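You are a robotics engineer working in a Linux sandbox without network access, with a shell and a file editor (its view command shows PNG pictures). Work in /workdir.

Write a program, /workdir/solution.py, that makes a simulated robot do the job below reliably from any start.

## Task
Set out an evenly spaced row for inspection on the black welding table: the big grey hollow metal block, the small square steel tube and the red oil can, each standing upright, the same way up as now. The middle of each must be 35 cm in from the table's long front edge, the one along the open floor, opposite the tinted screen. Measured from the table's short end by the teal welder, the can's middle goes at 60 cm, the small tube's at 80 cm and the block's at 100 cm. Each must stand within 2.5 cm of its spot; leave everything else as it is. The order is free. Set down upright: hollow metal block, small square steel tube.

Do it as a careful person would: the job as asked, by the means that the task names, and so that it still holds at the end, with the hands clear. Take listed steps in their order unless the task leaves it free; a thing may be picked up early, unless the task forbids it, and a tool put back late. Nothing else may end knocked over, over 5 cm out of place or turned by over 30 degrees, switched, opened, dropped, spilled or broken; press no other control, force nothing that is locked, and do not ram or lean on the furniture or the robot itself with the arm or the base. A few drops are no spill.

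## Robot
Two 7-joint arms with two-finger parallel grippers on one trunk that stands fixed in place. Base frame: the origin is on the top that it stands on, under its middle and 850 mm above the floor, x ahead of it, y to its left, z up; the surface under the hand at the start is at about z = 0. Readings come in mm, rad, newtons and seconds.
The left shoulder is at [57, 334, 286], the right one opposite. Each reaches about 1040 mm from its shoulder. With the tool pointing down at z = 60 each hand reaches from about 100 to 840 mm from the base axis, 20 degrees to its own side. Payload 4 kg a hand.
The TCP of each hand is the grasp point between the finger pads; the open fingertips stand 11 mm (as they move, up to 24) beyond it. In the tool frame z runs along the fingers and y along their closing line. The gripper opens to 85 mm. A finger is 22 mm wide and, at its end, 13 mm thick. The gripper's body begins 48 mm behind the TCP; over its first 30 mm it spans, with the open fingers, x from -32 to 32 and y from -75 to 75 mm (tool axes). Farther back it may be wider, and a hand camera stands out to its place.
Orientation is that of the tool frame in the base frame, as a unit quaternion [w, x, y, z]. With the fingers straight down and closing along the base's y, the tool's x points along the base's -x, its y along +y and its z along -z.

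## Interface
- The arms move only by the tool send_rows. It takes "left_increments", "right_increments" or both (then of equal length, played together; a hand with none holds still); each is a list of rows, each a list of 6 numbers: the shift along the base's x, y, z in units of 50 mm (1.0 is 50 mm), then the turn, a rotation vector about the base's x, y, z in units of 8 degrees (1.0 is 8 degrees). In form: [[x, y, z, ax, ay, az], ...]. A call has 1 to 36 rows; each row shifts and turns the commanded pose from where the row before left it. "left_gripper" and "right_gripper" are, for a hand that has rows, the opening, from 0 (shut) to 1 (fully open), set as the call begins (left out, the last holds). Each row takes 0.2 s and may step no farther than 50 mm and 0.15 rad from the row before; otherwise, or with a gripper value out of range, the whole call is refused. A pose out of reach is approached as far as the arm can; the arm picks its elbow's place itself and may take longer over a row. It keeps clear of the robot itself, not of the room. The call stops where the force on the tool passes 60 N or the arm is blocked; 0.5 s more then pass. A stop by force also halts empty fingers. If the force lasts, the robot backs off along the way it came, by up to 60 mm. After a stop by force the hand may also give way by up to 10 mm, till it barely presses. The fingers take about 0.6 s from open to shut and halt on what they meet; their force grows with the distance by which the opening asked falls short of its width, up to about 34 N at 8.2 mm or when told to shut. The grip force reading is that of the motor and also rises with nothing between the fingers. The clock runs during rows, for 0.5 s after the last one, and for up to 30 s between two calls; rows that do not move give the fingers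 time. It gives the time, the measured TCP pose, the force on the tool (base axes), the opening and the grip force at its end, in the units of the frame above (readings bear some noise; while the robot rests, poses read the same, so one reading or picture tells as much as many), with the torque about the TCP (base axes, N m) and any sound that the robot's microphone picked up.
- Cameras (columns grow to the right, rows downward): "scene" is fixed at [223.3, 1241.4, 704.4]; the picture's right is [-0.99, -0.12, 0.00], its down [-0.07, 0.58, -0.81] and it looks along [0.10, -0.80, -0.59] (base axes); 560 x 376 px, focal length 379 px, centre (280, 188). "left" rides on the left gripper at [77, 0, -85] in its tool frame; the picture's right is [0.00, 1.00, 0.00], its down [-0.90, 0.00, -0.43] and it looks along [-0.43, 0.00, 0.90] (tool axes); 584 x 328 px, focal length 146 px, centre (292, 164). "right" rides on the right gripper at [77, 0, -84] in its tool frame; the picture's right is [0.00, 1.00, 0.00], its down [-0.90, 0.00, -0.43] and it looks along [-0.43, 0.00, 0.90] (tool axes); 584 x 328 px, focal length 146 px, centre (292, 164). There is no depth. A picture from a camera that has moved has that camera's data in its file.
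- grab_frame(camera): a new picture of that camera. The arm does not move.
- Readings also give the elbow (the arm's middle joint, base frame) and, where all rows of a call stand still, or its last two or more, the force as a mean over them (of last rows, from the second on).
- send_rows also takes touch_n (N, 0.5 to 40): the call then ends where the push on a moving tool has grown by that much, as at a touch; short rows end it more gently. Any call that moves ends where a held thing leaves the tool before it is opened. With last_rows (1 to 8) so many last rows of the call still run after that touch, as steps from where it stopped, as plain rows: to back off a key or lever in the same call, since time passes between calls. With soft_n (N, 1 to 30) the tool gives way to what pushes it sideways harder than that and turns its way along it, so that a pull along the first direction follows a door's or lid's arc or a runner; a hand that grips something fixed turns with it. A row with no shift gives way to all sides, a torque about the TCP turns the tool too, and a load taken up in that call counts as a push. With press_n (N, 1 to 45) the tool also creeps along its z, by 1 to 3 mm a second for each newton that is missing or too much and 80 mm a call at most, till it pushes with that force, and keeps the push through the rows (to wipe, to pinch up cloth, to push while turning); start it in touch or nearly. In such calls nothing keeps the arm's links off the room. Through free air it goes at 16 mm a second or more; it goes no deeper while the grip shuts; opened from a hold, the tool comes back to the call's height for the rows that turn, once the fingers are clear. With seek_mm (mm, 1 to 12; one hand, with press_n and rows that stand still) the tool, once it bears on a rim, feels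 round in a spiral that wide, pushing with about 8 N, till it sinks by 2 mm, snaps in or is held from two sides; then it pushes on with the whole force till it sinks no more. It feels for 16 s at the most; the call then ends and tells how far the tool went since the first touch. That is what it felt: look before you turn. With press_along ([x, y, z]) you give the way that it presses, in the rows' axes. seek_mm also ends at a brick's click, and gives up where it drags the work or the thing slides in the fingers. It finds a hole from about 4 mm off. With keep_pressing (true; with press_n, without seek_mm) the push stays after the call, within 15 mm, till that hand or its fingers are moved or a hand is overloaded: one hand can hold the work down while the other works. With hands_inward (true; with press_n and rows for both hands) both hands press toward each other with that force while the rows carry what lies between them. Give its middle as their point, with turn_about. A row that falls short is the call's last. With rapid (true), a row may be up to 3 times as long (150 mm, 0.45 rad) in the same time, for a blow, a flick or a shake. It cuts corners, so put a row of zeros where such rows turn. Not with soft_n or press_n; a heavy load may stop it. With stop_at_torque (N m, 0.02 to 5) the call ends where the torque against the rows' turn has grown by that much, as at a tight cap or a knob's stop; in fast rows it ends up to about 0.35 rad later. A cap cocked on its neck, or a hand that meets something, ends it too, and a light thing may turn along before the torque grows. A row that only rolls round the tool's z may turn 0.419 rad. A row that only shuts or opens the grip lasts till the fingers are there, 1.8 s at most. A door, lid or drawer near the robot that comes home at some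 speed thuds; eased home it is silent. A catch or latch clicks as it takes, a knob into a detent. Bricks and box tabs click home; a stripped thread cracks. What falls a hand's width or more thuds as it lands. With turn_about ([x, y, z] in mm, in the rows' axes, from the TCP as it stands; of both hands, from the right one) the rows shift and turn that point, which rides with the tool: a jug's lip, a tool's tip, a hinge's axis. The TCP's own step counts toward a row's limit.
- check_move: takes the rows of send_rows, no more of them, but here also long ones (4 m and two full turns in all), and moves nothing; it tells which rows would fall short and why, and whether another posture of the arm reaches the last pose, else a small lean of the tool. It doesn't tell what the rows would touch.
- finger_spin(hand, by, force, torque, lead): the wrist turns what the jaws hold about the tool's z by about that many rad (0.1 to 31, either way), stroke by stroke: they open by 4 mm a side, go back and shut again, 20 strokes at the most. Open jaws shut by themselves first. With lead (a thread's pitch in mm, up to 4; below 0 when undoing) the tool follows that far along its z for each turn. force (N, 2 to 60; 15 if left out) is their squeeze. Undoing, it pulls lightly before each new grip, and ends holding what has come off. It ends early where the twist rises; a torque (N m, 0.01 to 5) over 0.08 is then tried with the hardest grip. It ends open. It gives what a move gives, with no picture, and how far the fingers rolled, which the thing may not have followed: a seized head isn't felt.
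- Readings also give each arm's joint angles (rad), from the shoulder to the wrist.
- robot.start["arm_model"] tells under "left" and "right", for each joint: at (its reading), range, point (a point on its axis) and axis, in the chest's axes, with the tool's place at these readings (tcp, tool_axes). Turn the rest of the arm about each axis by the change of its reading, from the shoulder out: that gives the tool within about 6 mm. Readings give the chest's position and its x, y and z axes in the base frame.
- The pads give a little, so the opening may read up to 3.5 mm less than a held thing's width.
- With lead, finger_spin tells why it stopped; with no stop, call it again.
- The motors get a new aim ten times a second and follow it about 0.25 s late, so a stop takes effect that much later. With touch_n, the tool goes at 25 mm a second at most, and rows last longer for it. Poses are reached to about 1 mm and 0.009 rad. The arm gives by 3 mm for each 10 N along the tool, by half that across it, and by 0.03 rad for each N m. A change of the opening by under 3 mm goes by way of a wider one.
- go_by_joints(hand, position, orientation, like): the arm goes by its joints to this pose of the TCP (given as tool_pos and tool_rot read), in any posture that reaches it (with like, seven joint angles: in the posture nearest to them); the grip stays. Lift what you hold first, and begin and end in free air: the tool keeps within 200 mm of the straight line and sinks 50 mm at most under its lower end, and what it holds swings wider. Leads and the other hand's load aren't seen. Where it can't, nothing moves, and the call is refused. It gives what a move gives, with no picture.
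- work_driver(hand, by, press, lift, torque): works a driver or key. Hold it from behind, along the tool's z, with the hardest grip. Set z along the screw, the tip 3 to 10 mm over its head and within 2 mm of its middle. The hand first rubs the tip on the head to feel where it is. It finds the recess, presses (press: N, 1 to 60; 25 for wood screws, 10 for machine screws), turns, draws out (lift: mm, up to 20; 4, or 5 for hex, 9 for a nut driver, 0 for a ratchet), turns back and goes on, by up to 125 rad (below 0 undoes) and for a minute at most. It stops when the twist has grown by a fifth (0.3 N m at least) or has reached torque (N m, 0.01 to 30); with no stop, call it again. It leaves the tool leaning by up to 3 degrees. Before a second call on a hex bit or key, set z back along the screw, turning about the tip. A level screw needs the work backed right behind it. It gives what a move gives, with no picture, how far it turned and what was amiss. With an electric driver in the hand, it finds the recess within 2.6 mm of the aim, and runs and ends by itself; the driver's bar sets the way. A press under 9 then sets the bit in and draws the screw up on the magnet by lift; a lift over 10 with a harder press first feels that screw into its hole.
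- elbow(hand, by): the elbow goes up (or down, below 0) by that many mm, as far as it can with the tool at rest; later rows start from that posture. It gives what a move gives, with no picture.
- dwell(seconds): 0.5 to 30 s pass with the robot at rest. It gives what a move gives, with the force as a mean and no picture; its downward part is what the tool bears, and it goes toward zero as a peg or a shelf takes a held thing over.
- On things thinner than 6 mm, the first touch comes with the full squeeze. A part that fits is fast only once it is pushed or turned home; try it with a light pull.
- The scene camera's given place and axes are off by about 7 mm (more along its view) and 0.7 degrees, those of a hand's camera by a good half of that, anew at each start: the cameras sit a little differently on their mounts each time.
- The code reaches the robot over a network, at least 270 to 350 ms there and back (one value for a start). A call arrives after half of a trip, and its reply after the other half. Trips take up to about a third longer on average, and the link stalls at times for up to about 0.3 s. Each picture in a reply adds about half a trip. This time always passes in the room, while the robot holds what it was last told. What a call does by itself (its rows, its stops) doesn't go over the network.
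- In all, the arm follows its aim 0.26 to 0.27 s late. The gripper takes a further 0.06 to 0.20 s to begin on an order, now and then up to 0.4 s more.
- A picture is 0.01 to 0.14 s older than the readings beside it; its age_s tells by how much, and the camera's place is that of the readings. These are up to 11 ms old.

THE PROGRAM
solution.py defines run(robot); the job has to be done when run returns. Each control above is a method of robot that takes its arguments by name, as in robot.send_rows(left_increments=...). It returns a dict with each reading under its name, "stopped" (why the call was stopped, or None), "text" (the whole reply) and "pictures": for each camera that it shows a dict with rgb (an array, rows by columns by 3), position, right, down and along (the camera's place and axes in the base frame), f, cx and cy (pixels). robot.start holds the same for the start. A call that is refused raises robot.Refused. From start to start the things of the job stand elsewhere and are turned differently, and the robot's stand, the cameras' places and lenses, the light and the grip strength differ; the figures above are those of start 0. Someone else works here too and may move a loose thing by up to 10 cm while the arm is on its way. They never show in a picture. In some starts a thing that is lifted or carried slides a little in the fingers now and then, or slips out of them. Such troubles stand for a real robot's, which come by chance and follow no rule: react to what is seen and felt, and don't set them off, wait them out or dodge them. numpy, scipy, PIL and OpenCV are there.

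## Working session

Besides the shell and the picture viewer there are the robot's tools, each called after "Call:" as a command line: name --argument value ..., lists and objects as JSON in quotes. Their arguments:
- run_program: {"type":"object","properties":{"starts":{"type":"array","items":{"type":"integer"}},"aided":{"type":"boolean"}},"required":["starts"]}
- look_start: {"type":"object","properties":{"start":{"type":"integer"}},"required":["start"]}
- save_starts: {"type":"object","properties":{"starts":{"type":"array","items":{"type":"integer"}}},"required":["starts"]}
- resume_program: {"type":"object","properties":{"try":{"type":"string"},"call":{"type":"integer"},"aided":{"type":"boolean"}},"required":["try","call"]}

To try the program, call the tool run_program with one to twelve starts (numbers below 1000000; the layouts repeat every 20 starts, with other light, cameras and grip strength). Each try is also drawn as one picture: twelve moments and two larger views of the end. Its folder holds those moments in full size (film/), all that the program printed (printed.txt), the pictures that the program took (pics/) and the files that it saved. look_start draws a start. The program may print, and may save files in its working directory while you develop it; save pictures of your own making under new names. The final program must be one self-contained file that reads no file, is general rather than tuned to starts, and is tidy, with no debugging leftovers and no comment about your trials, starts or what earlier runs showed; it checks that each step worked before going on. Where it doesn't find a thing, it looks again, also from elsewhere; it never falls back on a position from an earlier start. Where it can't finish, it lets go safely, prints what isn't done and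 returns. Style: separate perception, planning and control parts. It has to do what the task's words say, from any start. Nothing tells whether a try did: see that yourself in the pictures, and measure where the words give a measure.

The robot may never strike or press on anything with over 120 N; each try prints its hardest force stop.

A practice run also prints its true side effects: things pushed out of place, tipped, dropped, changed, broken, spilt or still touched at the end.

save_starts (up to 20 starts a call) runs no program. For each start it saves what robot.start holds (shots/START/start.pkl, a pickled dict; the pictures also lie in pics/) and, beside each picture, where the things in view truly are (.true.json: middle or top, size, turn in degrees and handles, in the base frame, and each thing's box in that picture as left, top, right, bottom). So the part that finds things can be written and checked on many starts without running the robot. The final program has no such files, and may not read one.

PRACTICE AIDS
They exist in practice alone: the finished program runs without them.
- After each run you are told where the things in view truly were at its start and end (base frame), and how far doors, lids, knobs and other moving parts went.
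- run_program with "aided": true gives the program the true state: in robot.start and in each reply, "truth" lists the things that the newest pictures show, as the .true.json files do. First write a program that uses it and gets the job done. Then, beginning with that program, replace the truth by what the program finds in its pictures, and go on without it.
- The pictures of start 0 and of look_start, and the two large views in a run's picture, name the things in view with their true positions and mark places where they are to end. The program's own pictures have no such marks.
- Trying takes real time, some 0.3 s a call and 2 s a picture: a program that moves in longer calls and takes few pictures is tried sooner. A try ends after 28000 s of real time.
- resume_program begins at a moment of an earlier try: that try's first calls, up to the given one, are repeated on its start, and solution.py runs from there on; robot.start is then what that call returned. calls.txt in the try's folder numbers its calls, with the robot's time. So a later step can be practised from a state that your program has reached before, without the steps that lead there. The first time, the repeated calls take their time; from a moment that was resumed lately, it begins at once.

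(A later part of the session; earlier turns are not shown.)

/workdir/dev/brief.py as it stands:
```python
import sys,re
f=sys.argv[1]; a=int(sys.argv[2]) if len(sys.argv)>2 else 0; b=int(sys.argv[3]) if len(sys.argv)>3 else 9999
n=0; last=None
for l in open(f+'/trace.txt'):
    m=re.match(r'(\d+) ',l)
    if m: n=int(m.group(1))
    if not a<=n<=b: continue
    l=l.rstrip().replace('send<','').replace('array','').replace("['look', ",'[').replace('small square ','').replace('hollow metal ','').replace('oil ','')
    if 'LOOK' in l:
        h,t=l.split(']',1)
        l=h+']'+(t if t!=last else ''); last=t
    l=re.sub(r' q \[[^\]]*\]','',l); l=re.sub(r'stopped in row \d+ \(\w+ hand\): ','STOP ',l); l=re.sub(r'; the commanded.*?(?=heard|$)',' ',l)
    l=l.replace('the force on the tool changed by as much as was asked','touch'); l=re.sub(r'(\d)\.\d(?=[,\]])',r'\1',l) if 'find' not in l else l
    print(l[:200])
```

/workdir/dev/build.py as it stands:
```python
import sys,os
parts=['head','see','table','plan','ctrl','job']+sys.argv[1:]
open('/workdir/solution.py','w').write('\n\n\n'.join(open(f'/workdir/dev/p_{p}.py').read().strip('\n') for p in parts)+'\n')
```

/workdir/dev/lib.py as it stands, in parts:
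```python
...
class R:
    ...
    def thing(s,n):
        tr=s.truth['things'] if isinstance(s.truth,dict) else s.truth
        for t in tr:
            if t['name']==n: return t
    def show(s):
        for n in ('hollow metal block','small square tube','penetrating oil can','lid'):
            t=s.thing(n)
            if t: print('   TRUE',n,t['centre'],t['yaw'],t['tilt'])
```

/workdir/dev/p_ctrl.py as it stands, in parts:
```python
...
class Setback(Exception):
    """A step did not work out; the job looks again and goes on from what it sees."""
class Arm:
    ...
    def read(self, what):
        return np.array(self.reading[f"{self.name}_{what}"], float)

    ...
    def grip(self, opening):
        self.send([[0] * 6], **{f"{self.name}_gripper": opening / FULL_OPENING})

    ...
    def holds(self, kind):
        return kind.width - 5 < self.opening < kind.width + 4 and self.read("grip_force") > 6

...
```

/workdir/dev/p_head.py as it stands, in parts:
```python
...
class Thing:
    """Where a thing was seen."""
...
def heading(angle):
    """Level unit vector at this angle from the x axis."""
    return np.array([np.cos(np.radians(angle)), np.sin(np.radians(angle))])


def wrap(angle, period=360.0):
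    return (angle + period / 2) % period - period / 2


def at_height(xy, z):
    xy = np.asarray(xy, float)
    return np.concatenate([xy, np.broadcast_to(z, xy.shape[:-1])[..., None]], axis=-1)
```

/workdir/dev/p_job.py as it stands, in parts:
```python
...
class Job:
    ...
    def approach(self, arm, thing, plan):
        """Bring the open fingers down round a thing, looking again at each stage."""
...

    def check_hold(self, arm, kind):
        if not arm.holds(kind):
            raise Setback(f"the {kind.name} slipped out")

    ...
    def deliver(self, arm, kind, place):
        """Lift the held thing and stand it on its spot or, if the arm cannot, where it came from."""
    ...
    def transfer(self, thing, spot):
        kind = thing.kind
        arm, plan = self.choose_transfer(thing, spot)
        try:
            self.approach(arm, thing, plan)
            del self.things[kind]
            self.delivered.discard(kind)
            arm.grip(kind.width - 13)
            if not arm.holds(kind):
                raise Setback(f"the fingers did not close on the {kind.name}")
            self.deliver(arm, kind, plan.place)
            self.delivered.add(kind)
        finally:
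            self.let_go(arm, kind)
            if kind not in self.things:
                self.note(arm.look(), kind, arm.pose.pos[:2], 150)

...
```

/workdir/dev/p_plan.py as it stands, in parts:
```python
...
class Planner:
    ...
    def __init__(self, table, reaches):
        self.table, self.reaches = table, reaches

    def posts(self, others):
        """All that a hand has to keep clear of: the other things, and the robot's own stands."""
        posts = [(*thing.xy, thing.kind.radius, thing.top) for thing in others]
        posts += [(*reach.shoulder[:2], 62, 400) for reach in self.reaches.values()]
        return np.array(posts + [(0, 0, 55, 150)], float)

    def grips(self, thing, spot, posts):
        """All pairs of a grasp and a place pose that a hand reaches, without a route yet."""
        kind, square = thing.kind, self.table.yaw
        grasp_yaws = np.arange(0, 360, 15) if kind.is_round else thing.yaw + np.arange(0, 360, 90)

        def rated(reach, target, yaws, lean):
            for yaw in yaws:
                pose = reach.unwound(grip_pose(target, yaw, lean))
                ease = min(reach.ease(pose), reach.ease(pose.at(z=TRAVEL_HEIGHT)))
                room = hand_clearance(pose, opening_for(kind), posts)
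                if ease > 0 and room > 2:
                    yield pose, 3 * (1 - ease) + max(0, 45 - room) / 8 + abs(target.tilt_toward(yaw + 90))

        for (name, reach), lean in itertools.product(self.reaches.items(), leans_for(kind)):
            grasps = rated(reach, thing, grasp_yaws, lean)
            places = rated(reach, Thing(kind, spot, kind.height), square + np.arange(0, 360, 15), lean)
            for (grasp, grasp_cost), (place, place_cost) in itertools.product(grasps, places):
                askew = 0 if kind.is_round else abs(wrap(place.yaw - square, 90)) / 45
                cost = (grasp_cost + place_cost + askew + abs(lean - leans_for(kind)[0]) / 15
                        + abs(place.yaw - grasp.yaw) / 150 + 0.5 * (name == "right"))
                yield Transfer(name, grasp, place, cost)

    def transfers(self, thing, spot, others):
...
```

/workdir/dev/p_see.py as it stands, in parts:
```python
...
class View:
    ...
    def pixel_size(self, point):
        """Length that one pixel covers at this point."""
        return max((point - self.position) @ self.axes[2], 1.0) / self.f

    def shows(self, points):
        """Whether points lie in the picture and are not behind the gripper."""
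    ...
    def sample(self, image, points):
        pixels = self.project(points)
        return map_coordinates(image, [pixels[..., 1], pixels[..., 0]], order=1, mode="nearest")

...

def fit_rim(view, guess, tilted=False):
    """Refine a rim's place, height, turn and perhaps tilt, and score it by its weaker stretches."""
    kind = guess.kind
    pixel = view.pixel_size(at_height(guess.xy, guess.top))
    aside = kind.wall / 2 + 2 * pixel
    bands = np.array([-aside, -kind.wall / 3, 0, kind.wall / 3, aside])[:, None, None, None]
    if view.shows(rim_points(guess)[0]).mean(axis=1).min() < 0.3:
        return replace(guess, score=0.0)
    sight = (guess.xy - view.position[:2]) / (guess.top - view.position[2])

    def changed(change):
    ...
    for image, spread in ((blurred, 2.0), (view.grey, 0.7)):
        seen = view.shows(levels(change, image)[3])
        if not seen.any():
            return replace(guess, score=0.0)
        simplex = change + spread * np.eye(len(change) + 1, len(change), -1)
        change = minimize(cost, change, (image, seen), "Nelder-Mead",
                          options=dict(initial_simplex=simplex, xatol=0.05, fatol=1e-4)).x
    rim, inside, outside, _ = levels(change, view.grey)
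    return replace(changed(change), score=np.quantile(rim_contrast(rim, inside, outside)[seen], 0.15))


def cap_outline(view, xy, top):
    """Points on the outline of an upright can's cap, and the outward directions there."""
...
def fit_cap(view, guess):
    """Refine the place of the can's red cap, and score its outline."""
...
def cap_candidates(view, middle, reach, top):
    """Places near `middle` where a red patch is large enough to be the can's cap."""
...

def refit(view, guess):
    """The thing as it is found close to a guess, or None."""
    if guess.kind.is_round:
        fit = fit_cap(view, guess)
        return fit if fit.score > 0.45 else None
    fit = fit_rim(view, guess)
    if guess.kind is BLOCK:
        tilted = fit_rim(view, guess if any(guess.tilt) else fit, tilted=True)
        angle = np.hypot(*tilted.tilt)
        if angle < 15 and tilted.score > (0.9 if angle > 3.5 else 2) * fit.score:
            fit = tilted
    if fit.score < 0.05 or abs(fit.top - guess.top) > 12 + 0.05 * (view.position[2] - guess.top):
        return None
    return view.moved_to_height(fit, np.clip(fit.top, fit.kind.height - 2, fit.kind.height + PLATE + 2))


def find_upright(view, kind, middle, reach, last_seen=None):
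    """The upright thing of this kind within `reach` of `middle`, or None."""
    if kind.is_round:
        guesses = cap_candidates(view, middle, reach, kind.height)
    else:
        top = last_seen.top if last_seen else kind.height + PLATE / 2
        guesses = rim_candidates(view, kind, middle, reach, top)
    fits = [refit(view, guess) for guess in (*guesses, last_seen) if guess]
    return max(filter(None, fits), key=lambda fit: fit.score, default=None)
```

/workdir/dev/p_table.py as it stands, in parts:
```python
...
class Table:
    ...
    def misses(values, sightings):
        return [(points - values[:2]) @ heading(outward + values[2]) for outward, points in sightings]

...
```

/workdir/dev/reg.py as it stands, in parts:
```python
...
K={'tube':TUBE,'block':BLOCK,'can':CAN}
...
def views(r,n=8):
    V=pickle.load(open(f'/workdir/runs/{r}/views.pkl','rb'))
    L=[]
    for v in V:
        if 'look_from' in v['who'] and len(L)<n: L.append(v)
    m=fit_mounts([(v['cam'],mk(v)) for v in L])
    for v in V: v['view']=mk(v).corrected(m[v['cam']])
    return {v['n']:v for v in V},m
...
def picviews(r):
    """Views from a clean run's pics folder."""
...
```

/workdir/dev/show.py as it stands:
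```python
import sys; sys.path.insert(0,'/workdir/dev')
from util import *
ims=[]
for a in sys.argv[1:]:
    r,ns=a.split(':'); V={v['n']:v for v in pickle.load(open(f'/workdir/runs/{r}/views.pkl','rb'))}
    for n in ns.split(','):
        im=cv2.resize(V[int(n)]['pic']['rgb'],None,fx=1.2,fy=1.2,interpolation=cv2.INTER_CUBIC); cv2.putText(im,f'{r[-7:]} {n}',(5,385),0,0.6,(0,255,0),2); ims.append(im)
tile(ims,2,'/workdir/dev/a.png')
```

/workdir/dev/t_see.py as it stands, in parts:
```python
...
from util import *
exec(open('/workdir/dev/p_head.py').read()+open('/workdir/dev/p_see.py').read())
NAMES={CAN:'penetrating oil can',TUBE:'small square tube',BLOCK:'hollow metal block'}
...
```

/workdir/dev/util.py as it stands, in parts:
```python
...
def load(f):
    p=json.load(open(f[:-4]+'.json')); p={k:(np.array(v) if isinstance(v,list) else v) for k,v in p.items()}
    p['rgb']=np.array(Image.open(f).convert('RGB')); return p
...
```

View /workdir/dev/a.png

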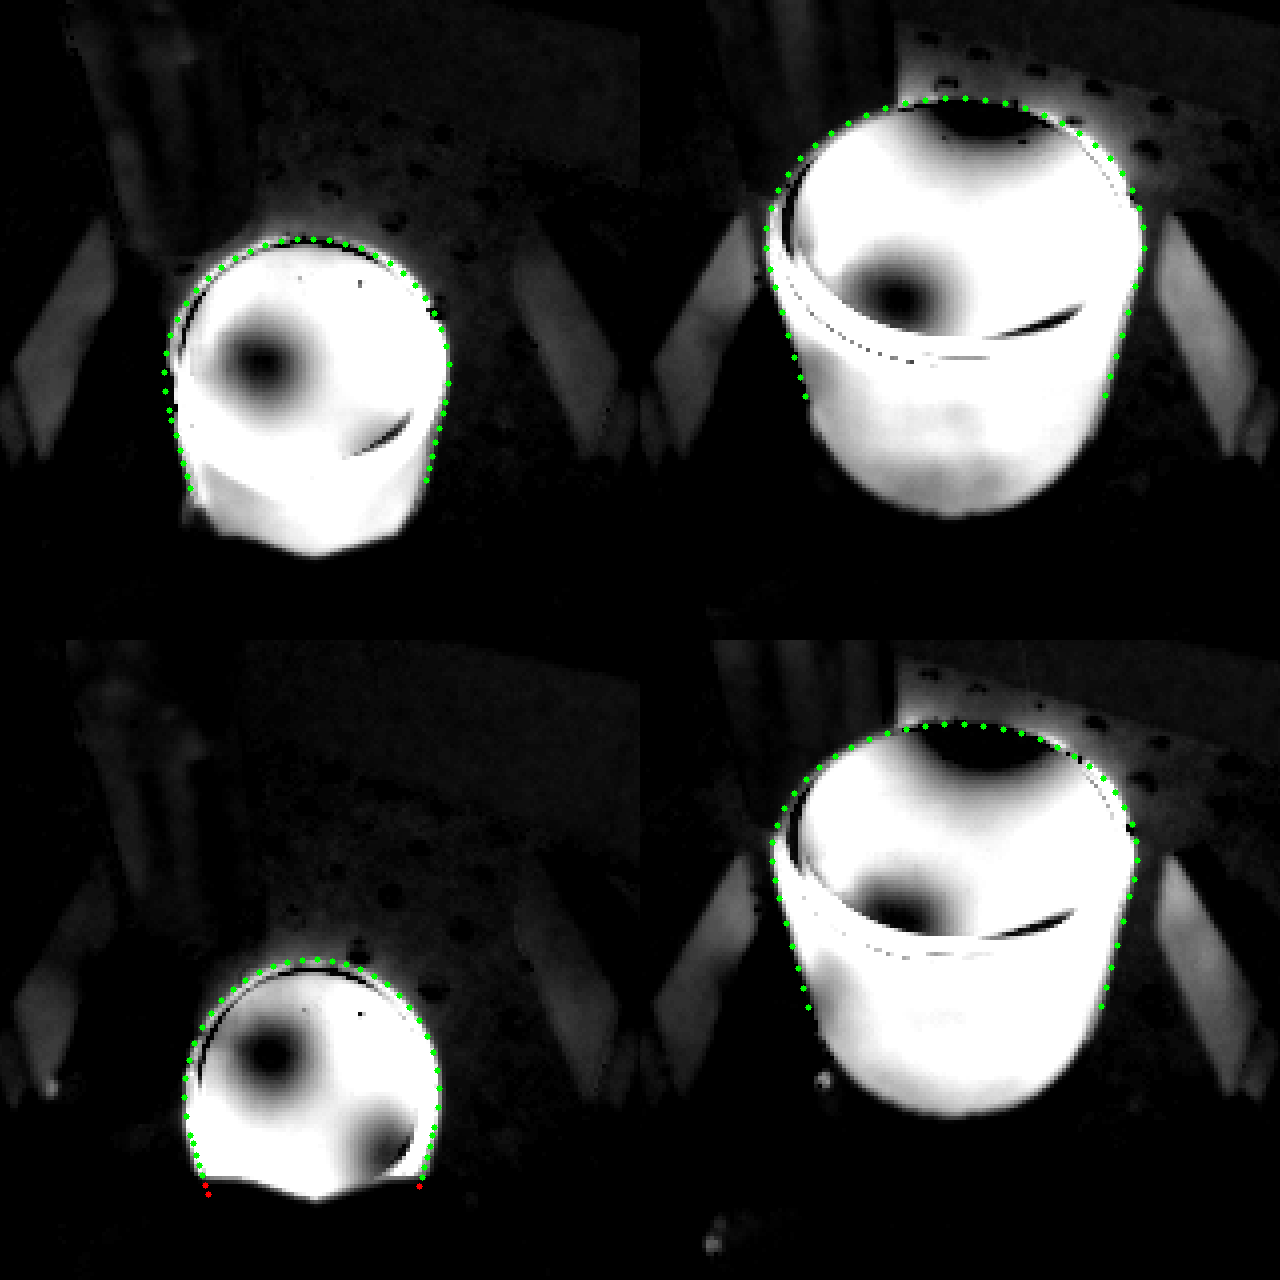

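```bash
cd /workdir/dev && cat > t_cap.py <<'EOF'
from reg import *
import glob
from multiprocessing import Pool
def scores(w,f):
    pixel=w.pixel_size(at_height(f.xy,176)); a=2+1.5*pixel
    P,O,W=cap_outline(w,f.xy,176); W=W*w.shows(P)
    ins=np.maximum(w.sample(w.red,P-a*O),w.sample(w.red,P-2.5*a*O)); out=w.sample(w.red,P+a*O)
    d=max(W.sum(),20)
    return f.score,((ins-out)*W).sum()/d,(np.maximum(ins-out,0)*W).sum()/d,(np.clip(ins-out,0,0.6)*W).sum()/d/0.6
def one(r):
    out=[]
    if r.startswith('014'):
        V,m=picviews(r); it=[(n,w,None) for n,w in V.items() if r.endswith('105') and n<95]
    else:
        V,m=views(r,10); it=[(n,v['view'],v['truth'].get('can')) for n,v in V.items()]
    t=[200,-146] if r.startswith('014') else None
    for n,w,tt in it:
        if tt: t=tt['centre'][:2]
        if w.position[2]<200: continue
        for c in cap_candidates(w,w.position[:2],420,176):
            f=fit_cap(w,c); e=np.linalg.norm(f.xy-t) if t is not None else -1
            out.append((r[4:],n,round(e),np.array(scores(w,f))*100,f.xy,w.tool_pos.round()))
    return out
runs=[os.path.basename(p) for p in sorted(glob.glob('/workdir/runs/01[023]*'))]+['014_start105']
with Pool(2) as P: R=sum(P.map(one,runs),[])
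pickle.dump(R,open('/tmp/cap.pkl','wb'))
T=np.array([q[3] for q in R if 0<=q[2]<9]); F=np.array([q[3] for q in R if q[2]>35]); M=np.array([q[3] for q in R if 9<=q[2]<=35])
print(len(T),len(F),len(M))
for k in range(4): print(k,'true',np.quantile(T[:,k],[0,.01,.02,.05,.1,.5]).round(),'false',np.sort(F[:,k])[-8:].round(),'mid',np.sort(M[:,k])[-12:].round())
for q in sorted([q for q in R if 0<=q[2]<9],key=lambda q:q[3][3])[:14]: print(*q)
print()
for q in sorted([q for q in R if q[2]>=9 or q[2]<0],key=lambda q:-q[3][3])[:14]: print(*q)
EOF
time python3 t_cap.py
```

```text
573 145 85
0 true [40. 49. 52. 57. 64. 81.] false [43. 43. 43. 46. 51. 51. 51. 55.] mid [72. 72. 72. 74. 74. 80. 80. 80. 80. 80. 85. 87.]
1 true [49. 57. 60. 67. 73. 87.] false [68. 68. 69. 70. 72. 78. 78. 78.] mid [85. 85. 85. 86. 86. 86. 86. 86. 88. 88. 88. 97.]
2 true [49. 58. 61. 67. 73. 87.] false [68. 68. 69. 70. 73. 78. 78. 78.] mid [85. 85. 85. 86. 86. 86. 86. 86. 88. 88. 88. 97.]
3 true [55. 67. 72. 79. 85. 99.] false [73. 73. 78. 78. 80. 84. 84. 84.] mid [ 95.  98.  98.  98.  98.  98.  98.  99. 100. 100. 100. 100.]
start58 47 6 [47.9 48.6 48.9 54.8] [ 329.4 -103.6] [328. -27. 240.]
start58 61 5 [48.3 49.1 49.8 57. ] [ 329.  -105.3] [327. -27. 241.]
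start46 99 2 [51.5 57.3 59.2 64.7] [ 229.2 -227.9] [225. -23. 239.]
start58 20 3 [49.8 56.6 56.7 64.8] [ 327.8 -111.7] [330. 101. 250.]
start47 20 0 [55.1 56.3 56.3 66.4] [ 363.1 -131.2] [330. 100. 250.]
start40 94 3 [52.4 56.5 58.1 67.4] [ 228.9 -225.8] [226. -23. 240.]
start40 94 3 [52.5 56.5 58.1 67.5] [ 228.9 -225.8] [226. -23. 240.]
start9 75 1 [48.1 57.3 58.5 68.1] [ 274.2 -177.2] [275.  26. 239.]
start39 20 4 [55.1 59.9 60.1 68.2] [ 328.  -113.1] [331. 101. 250.]
start43 93 2 [60.5 64.7 65.5 71.5] [ 225.  -226.9] [225. -25. 239.]
start43 93 2 [60.5 64.7 65.5 71.5] [ 225.  -226.9] [225. -25. 239.]
start2 21 5 [57.6 63.2 63.2 71.7] [335.  -81.7] [330.  99. 249.]
start34 69 8 [59.9 60.  61.9 72.7] [365.5 -70.2] [403.  -6. 251.]
start42 47 1 [58.2 60.3 60.3 73. ] [338.1 -76.7] [348.   2. 240.]

start34 22 21 [87.1 97.2 97.2 99.6] [361.1 -56.5] [349. 149. 251.]
start33 22 16 [80.  84.6 84.6 99.6] [331.6 -43.9] [351. 150. 249.]
start33 22 16 [80.  84.6 84.6 99.5] [331.6 -43.9] [351. 150. 249.]
start33 22 16 [80.  84.6 84.6 99.5] [331.6 -43.9] [351. 150. 249.]
start33 22 16 [80.  84.6 84.6 99.5] [331.6 -43.8] [351. 150. 249.]
start18 22 31 [62.8 85.9 85.9 98.3] [332.3 -79.1] [350. 150. 251.]
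start18 22 31 [62.7 85.9 85.9 98.3] [332.3 -79.1] [350. 150. 251.]
start18 22 31 [62.6 85.9 85.9 98.3] [332.3 -79.1] [350. 150. 251.]
start18 22 31 [62.7 85.8 85.8 98.2] [332.4 -79.1] [350. 150. 251.]
start4 63 9 [73.8 74.7 74.7 97.6] [402.9 -82.2] [225. -22. 242.]
start4 63 9 [73.9 74.7 74.7 97.5] [402.9 -82.1] [225. -22. 242.]
start58 82 13 [71.6 83.1 83.1 95.5] [322.8 -99.1] [225. -21. 241.]
start26 22 32 [72.3 87.6 87.6 92.8] [389.9 -40.9] [350. 150. 249.]
start26 22 32 [72.4 87.5 87.5 92.8] [389.9 -40.9] [350. 150. 249.]
real	1m52.584s
user	2m57.392s
sys	0m24.858s
```

```bash
cd /workdir/dev && python3 - <<'EOF'
import pickle,numpy as np
np.set_printoptions(suppress=True,precision=0)
R=pickle.load(open('/tmp/cap.pkl','rb')); seen=set()
for q in sorted([q for q in R if q[2]>35],key=lambda q:-q[3][0]):
    if (q[0],q[1]) in seen: continue
    seen.add((q[0],q[1])); print(*q)
    if len(seen)>7: break
EOF
cat > t_rim.py <<'EOF'
from reg import *
import glob
from multiprocessing import Pool
def one(r):
    V,m=views(r,10); out=[]; rng=np.random.default_rng(0)
    for n,v in V.items():
        if 'approach' not in v['who']: continue
        w=v['view']
        for nm in ('tube','block'):
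            t=v['truth'].get(nm); k=K[nm]
            if not t or t['tilt']>1: continue
            xy=np.array(t['centre'][:2],float); top=t['foot_top_z'][0]+k.height
            if np.linalg.norm(xy-w.tool_pos[:2])>25: continue
            f=fit_rim(w,Thing(k,xy+[1,-1],top+1,t['yaw'])); g=fit_rim(w,f,True) if nm=='block' else f
            ab=[]
            for i in range(3):
                G=Thing(k,xy+heading(rng.uniform(0,360))*rng.uniform(15,90),top,t['yaw']+rng.uniform(-20,20)); a=fit_rim(w,G)
                if nm=='block': a=max(a,fit_rim(w,a,True),key=lambda t:t.score)
                if np.linalg.norm(a.xy-xy)>6 and np.linalg.norm(a.xy-G.xy)<12: ab.append(a.score)
            out.append((nm,r[4:],n,int(w.tool_pos[2]-top),round(f.score,3),round(g.score,3),ab))
    return out
runs=[os.path.basename(p) for p in sorted(glob.glob('/workdir/runs/01[023]*'))]
with Pool(2) as P: R=sum(P.map(one,runs),[])
for nm in ('tube','block'):
    Q=[q for q in R if q[0]==nm]; print(nm,len(Q),'absent',np.sort(sum([q[6] for q in Q],[]))[-8:]*100)
    for q in sorted(Q,key=lambda q:q[4])[:8]: print(*q[:6])
EOF
time python3 t_rim.py
```

```text
start44 22 49 [55. 72. 73. 80.] [401. -34.] [350. 150. 250.]
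start54 22 39 [51. 78. 78. 84.] [361. -38.] [349. 151. 250.]
start54 105 36 [46. 54. 56. 67.] [ 239. -186.] [245. 176. 320.]
start38 22 61 [43. 67. 67. 73.] [336. -49.] [350. 150. 250.]
start24 22 50 [43. 68. 68. 72.] [399. -34.] [350. 149. 251.]
start43 22 56 [42. 69. 69. 78.] [338. -54.] [349. 152. 250.]
start37 22 47 [41. 70. 70. 78.] [337. -63.] [350. 150. 250.]
start46 120 38 [40. 46. 46. 49.] [ 240. -189.] [244. 176. 320.]
tube 110 absent [0.  0.  0.  0.  0.  0.2 0.2 0.7]
tube start2 55 2 -0.075 -0.075
tube start2 53 33 -0.017 -0.017
tube start46 75 2 0.041 0.041
tube start58 58 0 0.047 0.047
tube start58 72 0 0.052 0.052
tube start36 54 1 0.065 0.065
tube start58 37 -1 0.066 0.066
tube start44 35 0 0.084 0.084
block 111 absent [0.  0.  0.  0.  0.  0.  0.  0.3]
block start2 73 33 -0.011 -0.01
block start2 77 2 -0.005 0.01
block start24 51 1 0.071 0.063
block start37 65 2 0.078 0.042
block start25 87 1 0.079 0.077
block start57 94 1 0.079 0.075
block start1 45 0 0.08 0.088
block start39 57 1 0.093 0.084
real	2m2.164s
user	3m36.103s
sys	0m2.247s
```

```bash
cd /workdir && python3 dev/show.py 013_start46:75 013_start58:58 010_start36:54 010_start24:51 && python3 dev/brief.py runs/013_start46 72 79; python3 dev/brief.py runs/013_start58 55 62
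```

```text
72 205.1 l move<approach [310, 52, 92] y79 l-0 op 64.2 0.1 Fz 0.5
73 LOOK left ['approach'] block[542, 241, 56]y-90t0 tube[312, 52, 30]y80t0 can[230, -226, 81]y-131t0
     find tube 130 (([310.1,  50.7]), 62.5, 79.8, 0.18)
74 209.2 l lower<feel_down [310, 51, 62] y79 l-0 op 64.2 0.1 Fz -0.1
75 LOOK left ['approach']
     find tube 130 None
76 213.7 l move<rise [310, 52, 241] y80 l-0 op 64.2 0.0 Fz -0.6
77 215.2 l grip<open_to [310, 52, 240] y79 l-0 op 85.5 0.0 Fz 0.7
78 LOOK left ['transfer']
     find tube 150 (([311.1,  52.8]), 58.0, 79.8, 0.41)
##### Looking again: the tube is not where it was.
79 219.3 l move<rise [310, 52, 280] y79 l-0 op 85.5 0.0 Fz 0.9
55 132.2 r move<approach [327, -26, 90] y-90 l20 op 64.1 0.2 Fz -0.1
56 LOOK right ['approach'] block[542, 241, 56]y-90t0 tube[328, -26, 30]y-180t0 can[330, -110, 81]y-90t0
     find tube 130 (([328.1, -27.1]), 59.4, 0.5, 0.14)
57 136.2 r lower<feel_down [327, -25, 60] y-90 l20 op 64.1 0.2 Fz -0.8
58 LOOK right ['approach']
     find tube 130 None
59 140.4 r move<rise [326, -26, 241] y-90 l20 op 64.1 0.1 Fz 0.1
60 141.6 r grip<open_to [326, -27, 240] y-90 l20 op 85.0 0.0 Fz 0.7
61 LOOK right ['transfer']
     find tube 150 (([327.6, -26.6]), 58.0, -0.2, 0.29)
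##### Looking again: the tube is not where it was.
62 150.4 r move<rise [328, -26, 279] y-90 l20 op 85.0 0.1 Fz 0.1
```

View /workdir/dev/a.png

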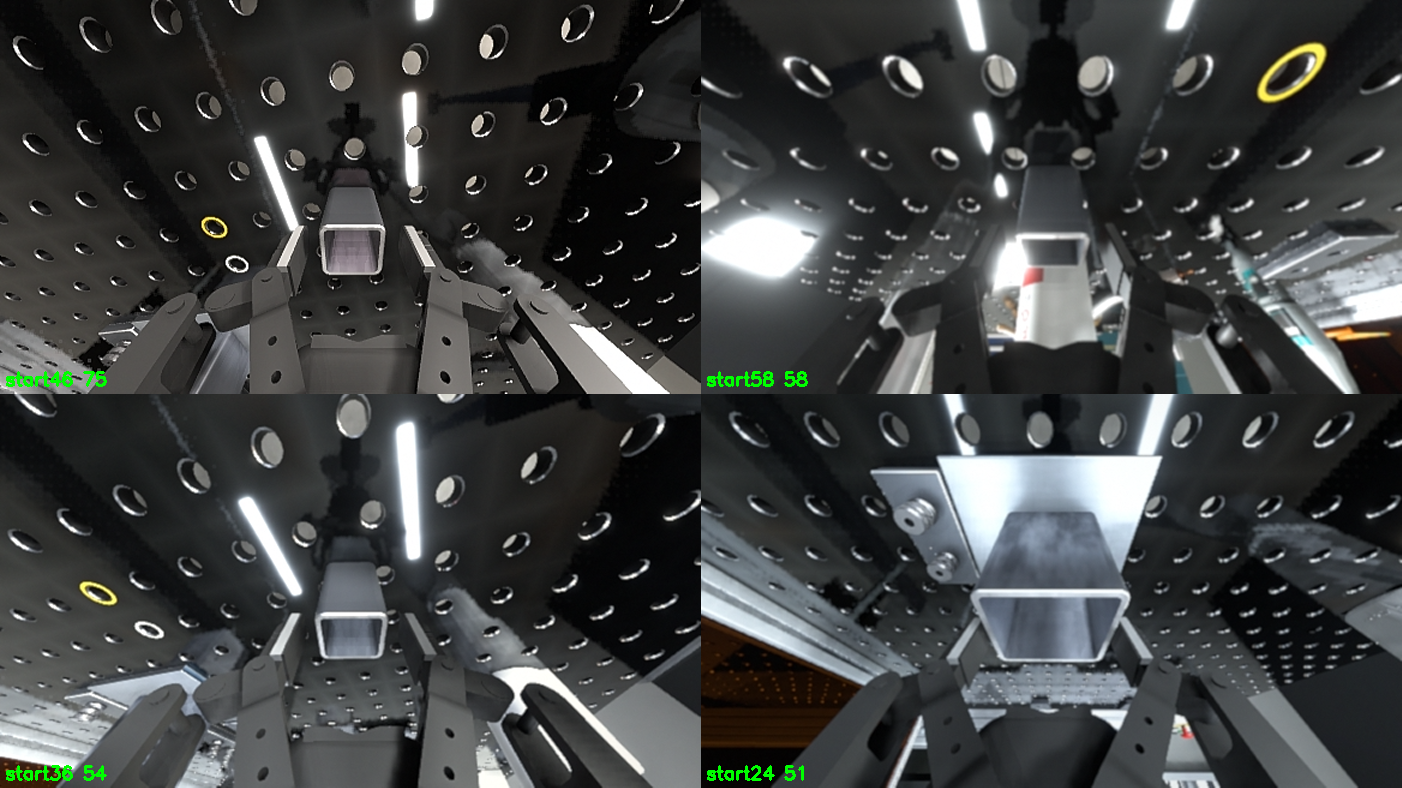

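```bash
cd /workdir && python3 - <<'EOF'
def sub(f,a,b):
    s=open(f).read(); assert s.count(a)==1,(f,a,s.count(a)); open(f,'w').write(s.replace(a,b))
H='dev/p_head.py'; S='dev/p_see.py'; P='dev/p_plan.py'; J='dev/p_job.py'
sub(S,'''def fit_rim(view, guess, tilted=False):
    """Refine a rim's place, height, turn and perhaps tilt, and score it by its weaker stretches."""
''','''def fit_rim(view, guess, faint, tilted=False):
    """Refine a rim's place, height, turn and perhaps tilt. The share `faint` of it need not show."""
''')
sub(S,"[seen], 0.15))","[seen], faint))")
sub(S,'''def refit(view, guess):
    """The thing as it is found close to a guess, or None."""
''','''def refit(view, guess, expected=False):
    """The thing as it is found close to a guess, or None. Where it is expected, glare may hide more of it."""
''')
sub(S,"fit.score > 0.45 else None","fit.score > (0.25 if expected else 0.45) else None")
sub(S,"    fit = fit_rim(view, guess)\n","    faint = 0.35 if expected else 0.15\n    fit = fit_rim(view, guess, faint)\n")
sub(S,"else fit, tilted=True)","else fit, faint, tilted=True)")
sub(S,"    fits = [refit(view, guess) for guess in (*guesses, last_seen) if guess]\n","    fits = [refit(view, guess, guess is last_seen) for guess in (*guesses, last_seen) if guess]\n")
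sub(P,'''        self.table, self.reaches = table, reaches
''','''        self.table, self.reaches = table, reaches
        self.misses = []    # (kind, plan) of each approach that did not end in a hold

    def wariness(self, kind, hand, grasp):
        """Extra cost of a grasp that has failed more than once, so that another side is tried."""
        alike = sum(missed is kind and plan.hand == hand and abs(wrap(plan.grasp.yaw - grasp.yaw)) < 25
                    for missed, plan in self.misses)
        return 3 * max(0, alike - 1)
''')
sub(P,'''                        + abs(place.yaw - grasp.yaw) / 150 + 0.5 * (name == "right"))
''','''                        + abs(place.yaw - grasp.yaw) / 150 + 0.5 * (name == "right")
                        + self.wariness(kind, name, grasp))
''')
sub(J,'''    def check_hold(self, arm, kind):''','''    def take_hold(self, arm, thing, plan):
        kind = thing.kind
        try:
            self.approach(arm, thing, plan)
            del self.things[kind]
            self.delivered.discard(kind)
            arm.grip(kind.width - 13)
            if not arm.holds(kind):
                raise Setback(f"the fingers did not close on the {kind.name}")
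        except Setback:
            self.planner.misses.append((kind, plan))
            raise

    def check_hold(self, arm, kind):''')
sub(J,'''        try:
            self.approach(arm, thing, plan)
            del self.things[kind]
            self.delivered.discard(kind)
            arm.grip(kind.width - 13)
            if not arm.holds(kind):
                raise Setback(f"the fingers did not close on the {kind.name}")
            self.deliver(''','''        try:
            self.take_hold(arm, thing, plan)
            self.deliver(''')
EOF
python3 dev/build.py && cd dev && cat > t_seq.py <<'EOF'
# replay the close looks of each approach with the previous sighting as last_seen; also test absent guesses
from reg import *
import glob
from multiprocessing import Pool
def one(r):
    V,m=views(r,10); out=[]; rng=np.random.default_rng(0); last={}
    for n,v in V.items():
        if 'approach' not in v['who']: last={}; continue
        w=v['view']
        for nm,k in K.items():
            t=v['truth'].get(nm)
            if not t: continue
            xy=np.array(t['centre'][:2],float); top=t['centre'][2]+k.height/2 if nm!='can' else 176
            if np.linalg.norm(xy-w.tool_pos[:2])>(25 if nm!='can' else 95 if abs(w.tool_axes[2,2])<.5 else 0): continue
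            G=last.get(nm) or Thing(k,xy+[-2,0],top+1,t['yaw'],tilt=(-t['tilt'],0.) if t['tilt']>3 else (0.,0.))
            f=find_upright(w,k,G.xy,130,G); last[nm]=f
            ab=[]
            for i in range(3):
                G=Thing(k,xy+heading(rng.uniform(0,360))*rng.uniform(15,100),top,t['yaw']+rng.uniform(-20,20)); a=refit(w,G,True)
                if a and np.linalg.norm(a.xy-xy)>9: ab.append((round(a.score,2),round(np.linalg.norm(a.xy-xy)),round(np.linalg.norm(a.xy-G.xy))))
            out.append((nm,r[4:],n,int(w.tool_pos[2]-top),t['tilt'],round(f.score,2) if f else -1,f and f.xy-xy,f and np.array(f.tilt),ab))
    return out
runs=[os.path.basename(p) for p in sorted(glob.glob('/workdir/runs/01[023]*'))]
with Pool(2) as P: R=sum(P.map(one,runs),[])
for nm in K:
    Q=[q for q in R if q[0]==nm]; print(nm,len(Q),'lowest',[q[5] for q in sorted(Q,key=lambda q:q[5])[:8]])
for q in R:
    if q[5]<0 or q[8] or (q[4]>3)!=bool(np.hypot(*q[7])>3) or (q[4]<=3 and np.linalg.norm(q[6])>6): print(*q)
EOF
time python3 t_seq.py
```

```text
tube 110 lowest [np.float32(0.06), np.float32(0.08), np.float32(0.13), np.float32(0.14), np.float32(0.17), np.float32(0.18), np.float32(0.19), np.float32(0.19)]
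block 138 lowest [np.float32(0.11), np.float32(0.11), np.float32(0.11), np.float32(0.11), np.float32(0.14), np.float32(0.14), np.float32(0.14), np.float32(0.15)]
can 102 lowest [np.float64(0.55), np.float64(0.56), np.float64(0.57), np.float64(0.57), np.float64(0.6), np.float64(0.6), np.float64(0.61), np.float64(0.61)]
can start24 69 -19 0 0.65 [0.1 1.2] [0. 0.] [(np.float64(0.27), 41, 43)]
can start33 50 75 0 0.69 [4.  5.8] [0. 0.] []
can start34 69 75 0 0.6 [4.1 7.6] [0. 0.] []
can start4 110 -21 0 0.56 [ 0.5 -0.8] [0. 0.] [(np.float64(0.26), 40, 78)]
real	4m52.949s
user	8m42.543s
sys	0m11.011s
```

```bash
cd /workdir && python3 dev/build.py && cp solution.py dev/final_v2.py && md5sum solution.py && cat > dev/chk.py <<'EOF'
# paste-free check is not possible: true places come only in the tool's reply
EOF
rm dev/chk.py
```

```text
8c5fbfae1f50ce4e4fafbb675dfff4a6  solution.py
```

Call:
run_program --starts '[105]' --aided true

```text
start 105: the program ran to its end; ended at 228 s after 92 calls; force stops 0; side effects: none; picture: runs/015_start105/film.png
truly, at the start (base frame, mm): hollow metal block middle [543.0, 241.0, 56.0], turned -90.0 degrees; welding table middle top [250.0, 360.0, 0.0], turned -90.0 degrees; small square tube middle [277.0, 47.0, 30.0], turned -140.0 degrees; penetrating oil can middle [200.0, -146.0, 81.0], turned -96.0 degrees; welding table tool side top [520.0, -440.0, 0.0], turned -90.0 degrees; lid middle [200.0, -146.0, 153.0], turned -96.0 degrees; gas nozzle middle [463.0, -178.0, 27.0], turned -30.0 degrees; steel base plate middle [544.0, 242.0, 4.0], turned -90.0 degrees; knurled fixture pin middle [500.0, 350.0, 9.0], turned -19.0 degrees; flat fixture stop middle [500.0, 377.0, 6.0], turned -90.0 degrees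; knurled fixture pin middle [600.0, 350.0, 9.0], turned 18.0 degrees; knurled fixture pin middle [500.0, 400.0, 9.0], turned -90.0 degrees; knurled fixture pin middle [650.0, 250.0, 9.0], turned -16.0 degrees; knurled fixture pin middle [650.0, 200.0, 9.0], turned 55.0 degrees; flat fixture stop middle [650.0, 227.0, 6.0], turned -90.0 degrees; flat fixture stop middle [600.0, 377.0, 6.0], turned -90.0 degrees
truly, at the end (base frame, mm): hollow metal block middle [222.0, 176.0, 48.0], turned -90.0 degrees; welding table middle top [250.0, 360.0, 0.0], turned -90.0 degrees; small square tube middle [222.0, -26.0, 30.0], turned -180.0 degrees; penetrating oil can middle [222.0, -224.0, 81.0], turned -81.0 degrees; welding table tool side top [520.0, -440.0, 0.0], turned -90.0 degrees; torch trigger middle [389.0, -485.0, 53.0], slid to -0.0 (shut 0.0, open 3.0); welding torch middle [499.0, -383.0, 27.0], turned -30.0 degrees; wire brush middle [210.0, -600.0, 20.0], turned -85.0 degrees; knurled fixture pin middle [500.0, 400.0, 9.0], turned -90.0 degrees; flat fixture stop middle [500.0, 377.0, 6.0], turned -90.0 degrees; knurled fixture pin middle [500.0, 350.0, 9.0], turned -19.0 degrees; knurled fixture pin middle [600.0, 400.0, 9.0], turned -53.0 degrees; flat fixture stop middle [600.0, 377.0, 6.0], turned -90.0 degrees; lid middle [222.0, -224.0, 153.0], turned -81.0 degrees
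truly, parts that move: torch trigger slides from 0 (shut) to 3 (open) mm: -0 at the start, -0 to -0 on the way, -0 at the end
Done: the oil can stands 5 mm from its spot.
Done: the small square tube stands 4 mm from its spot.
Done: the hollow metal block stands 2 mm from its spot.
```

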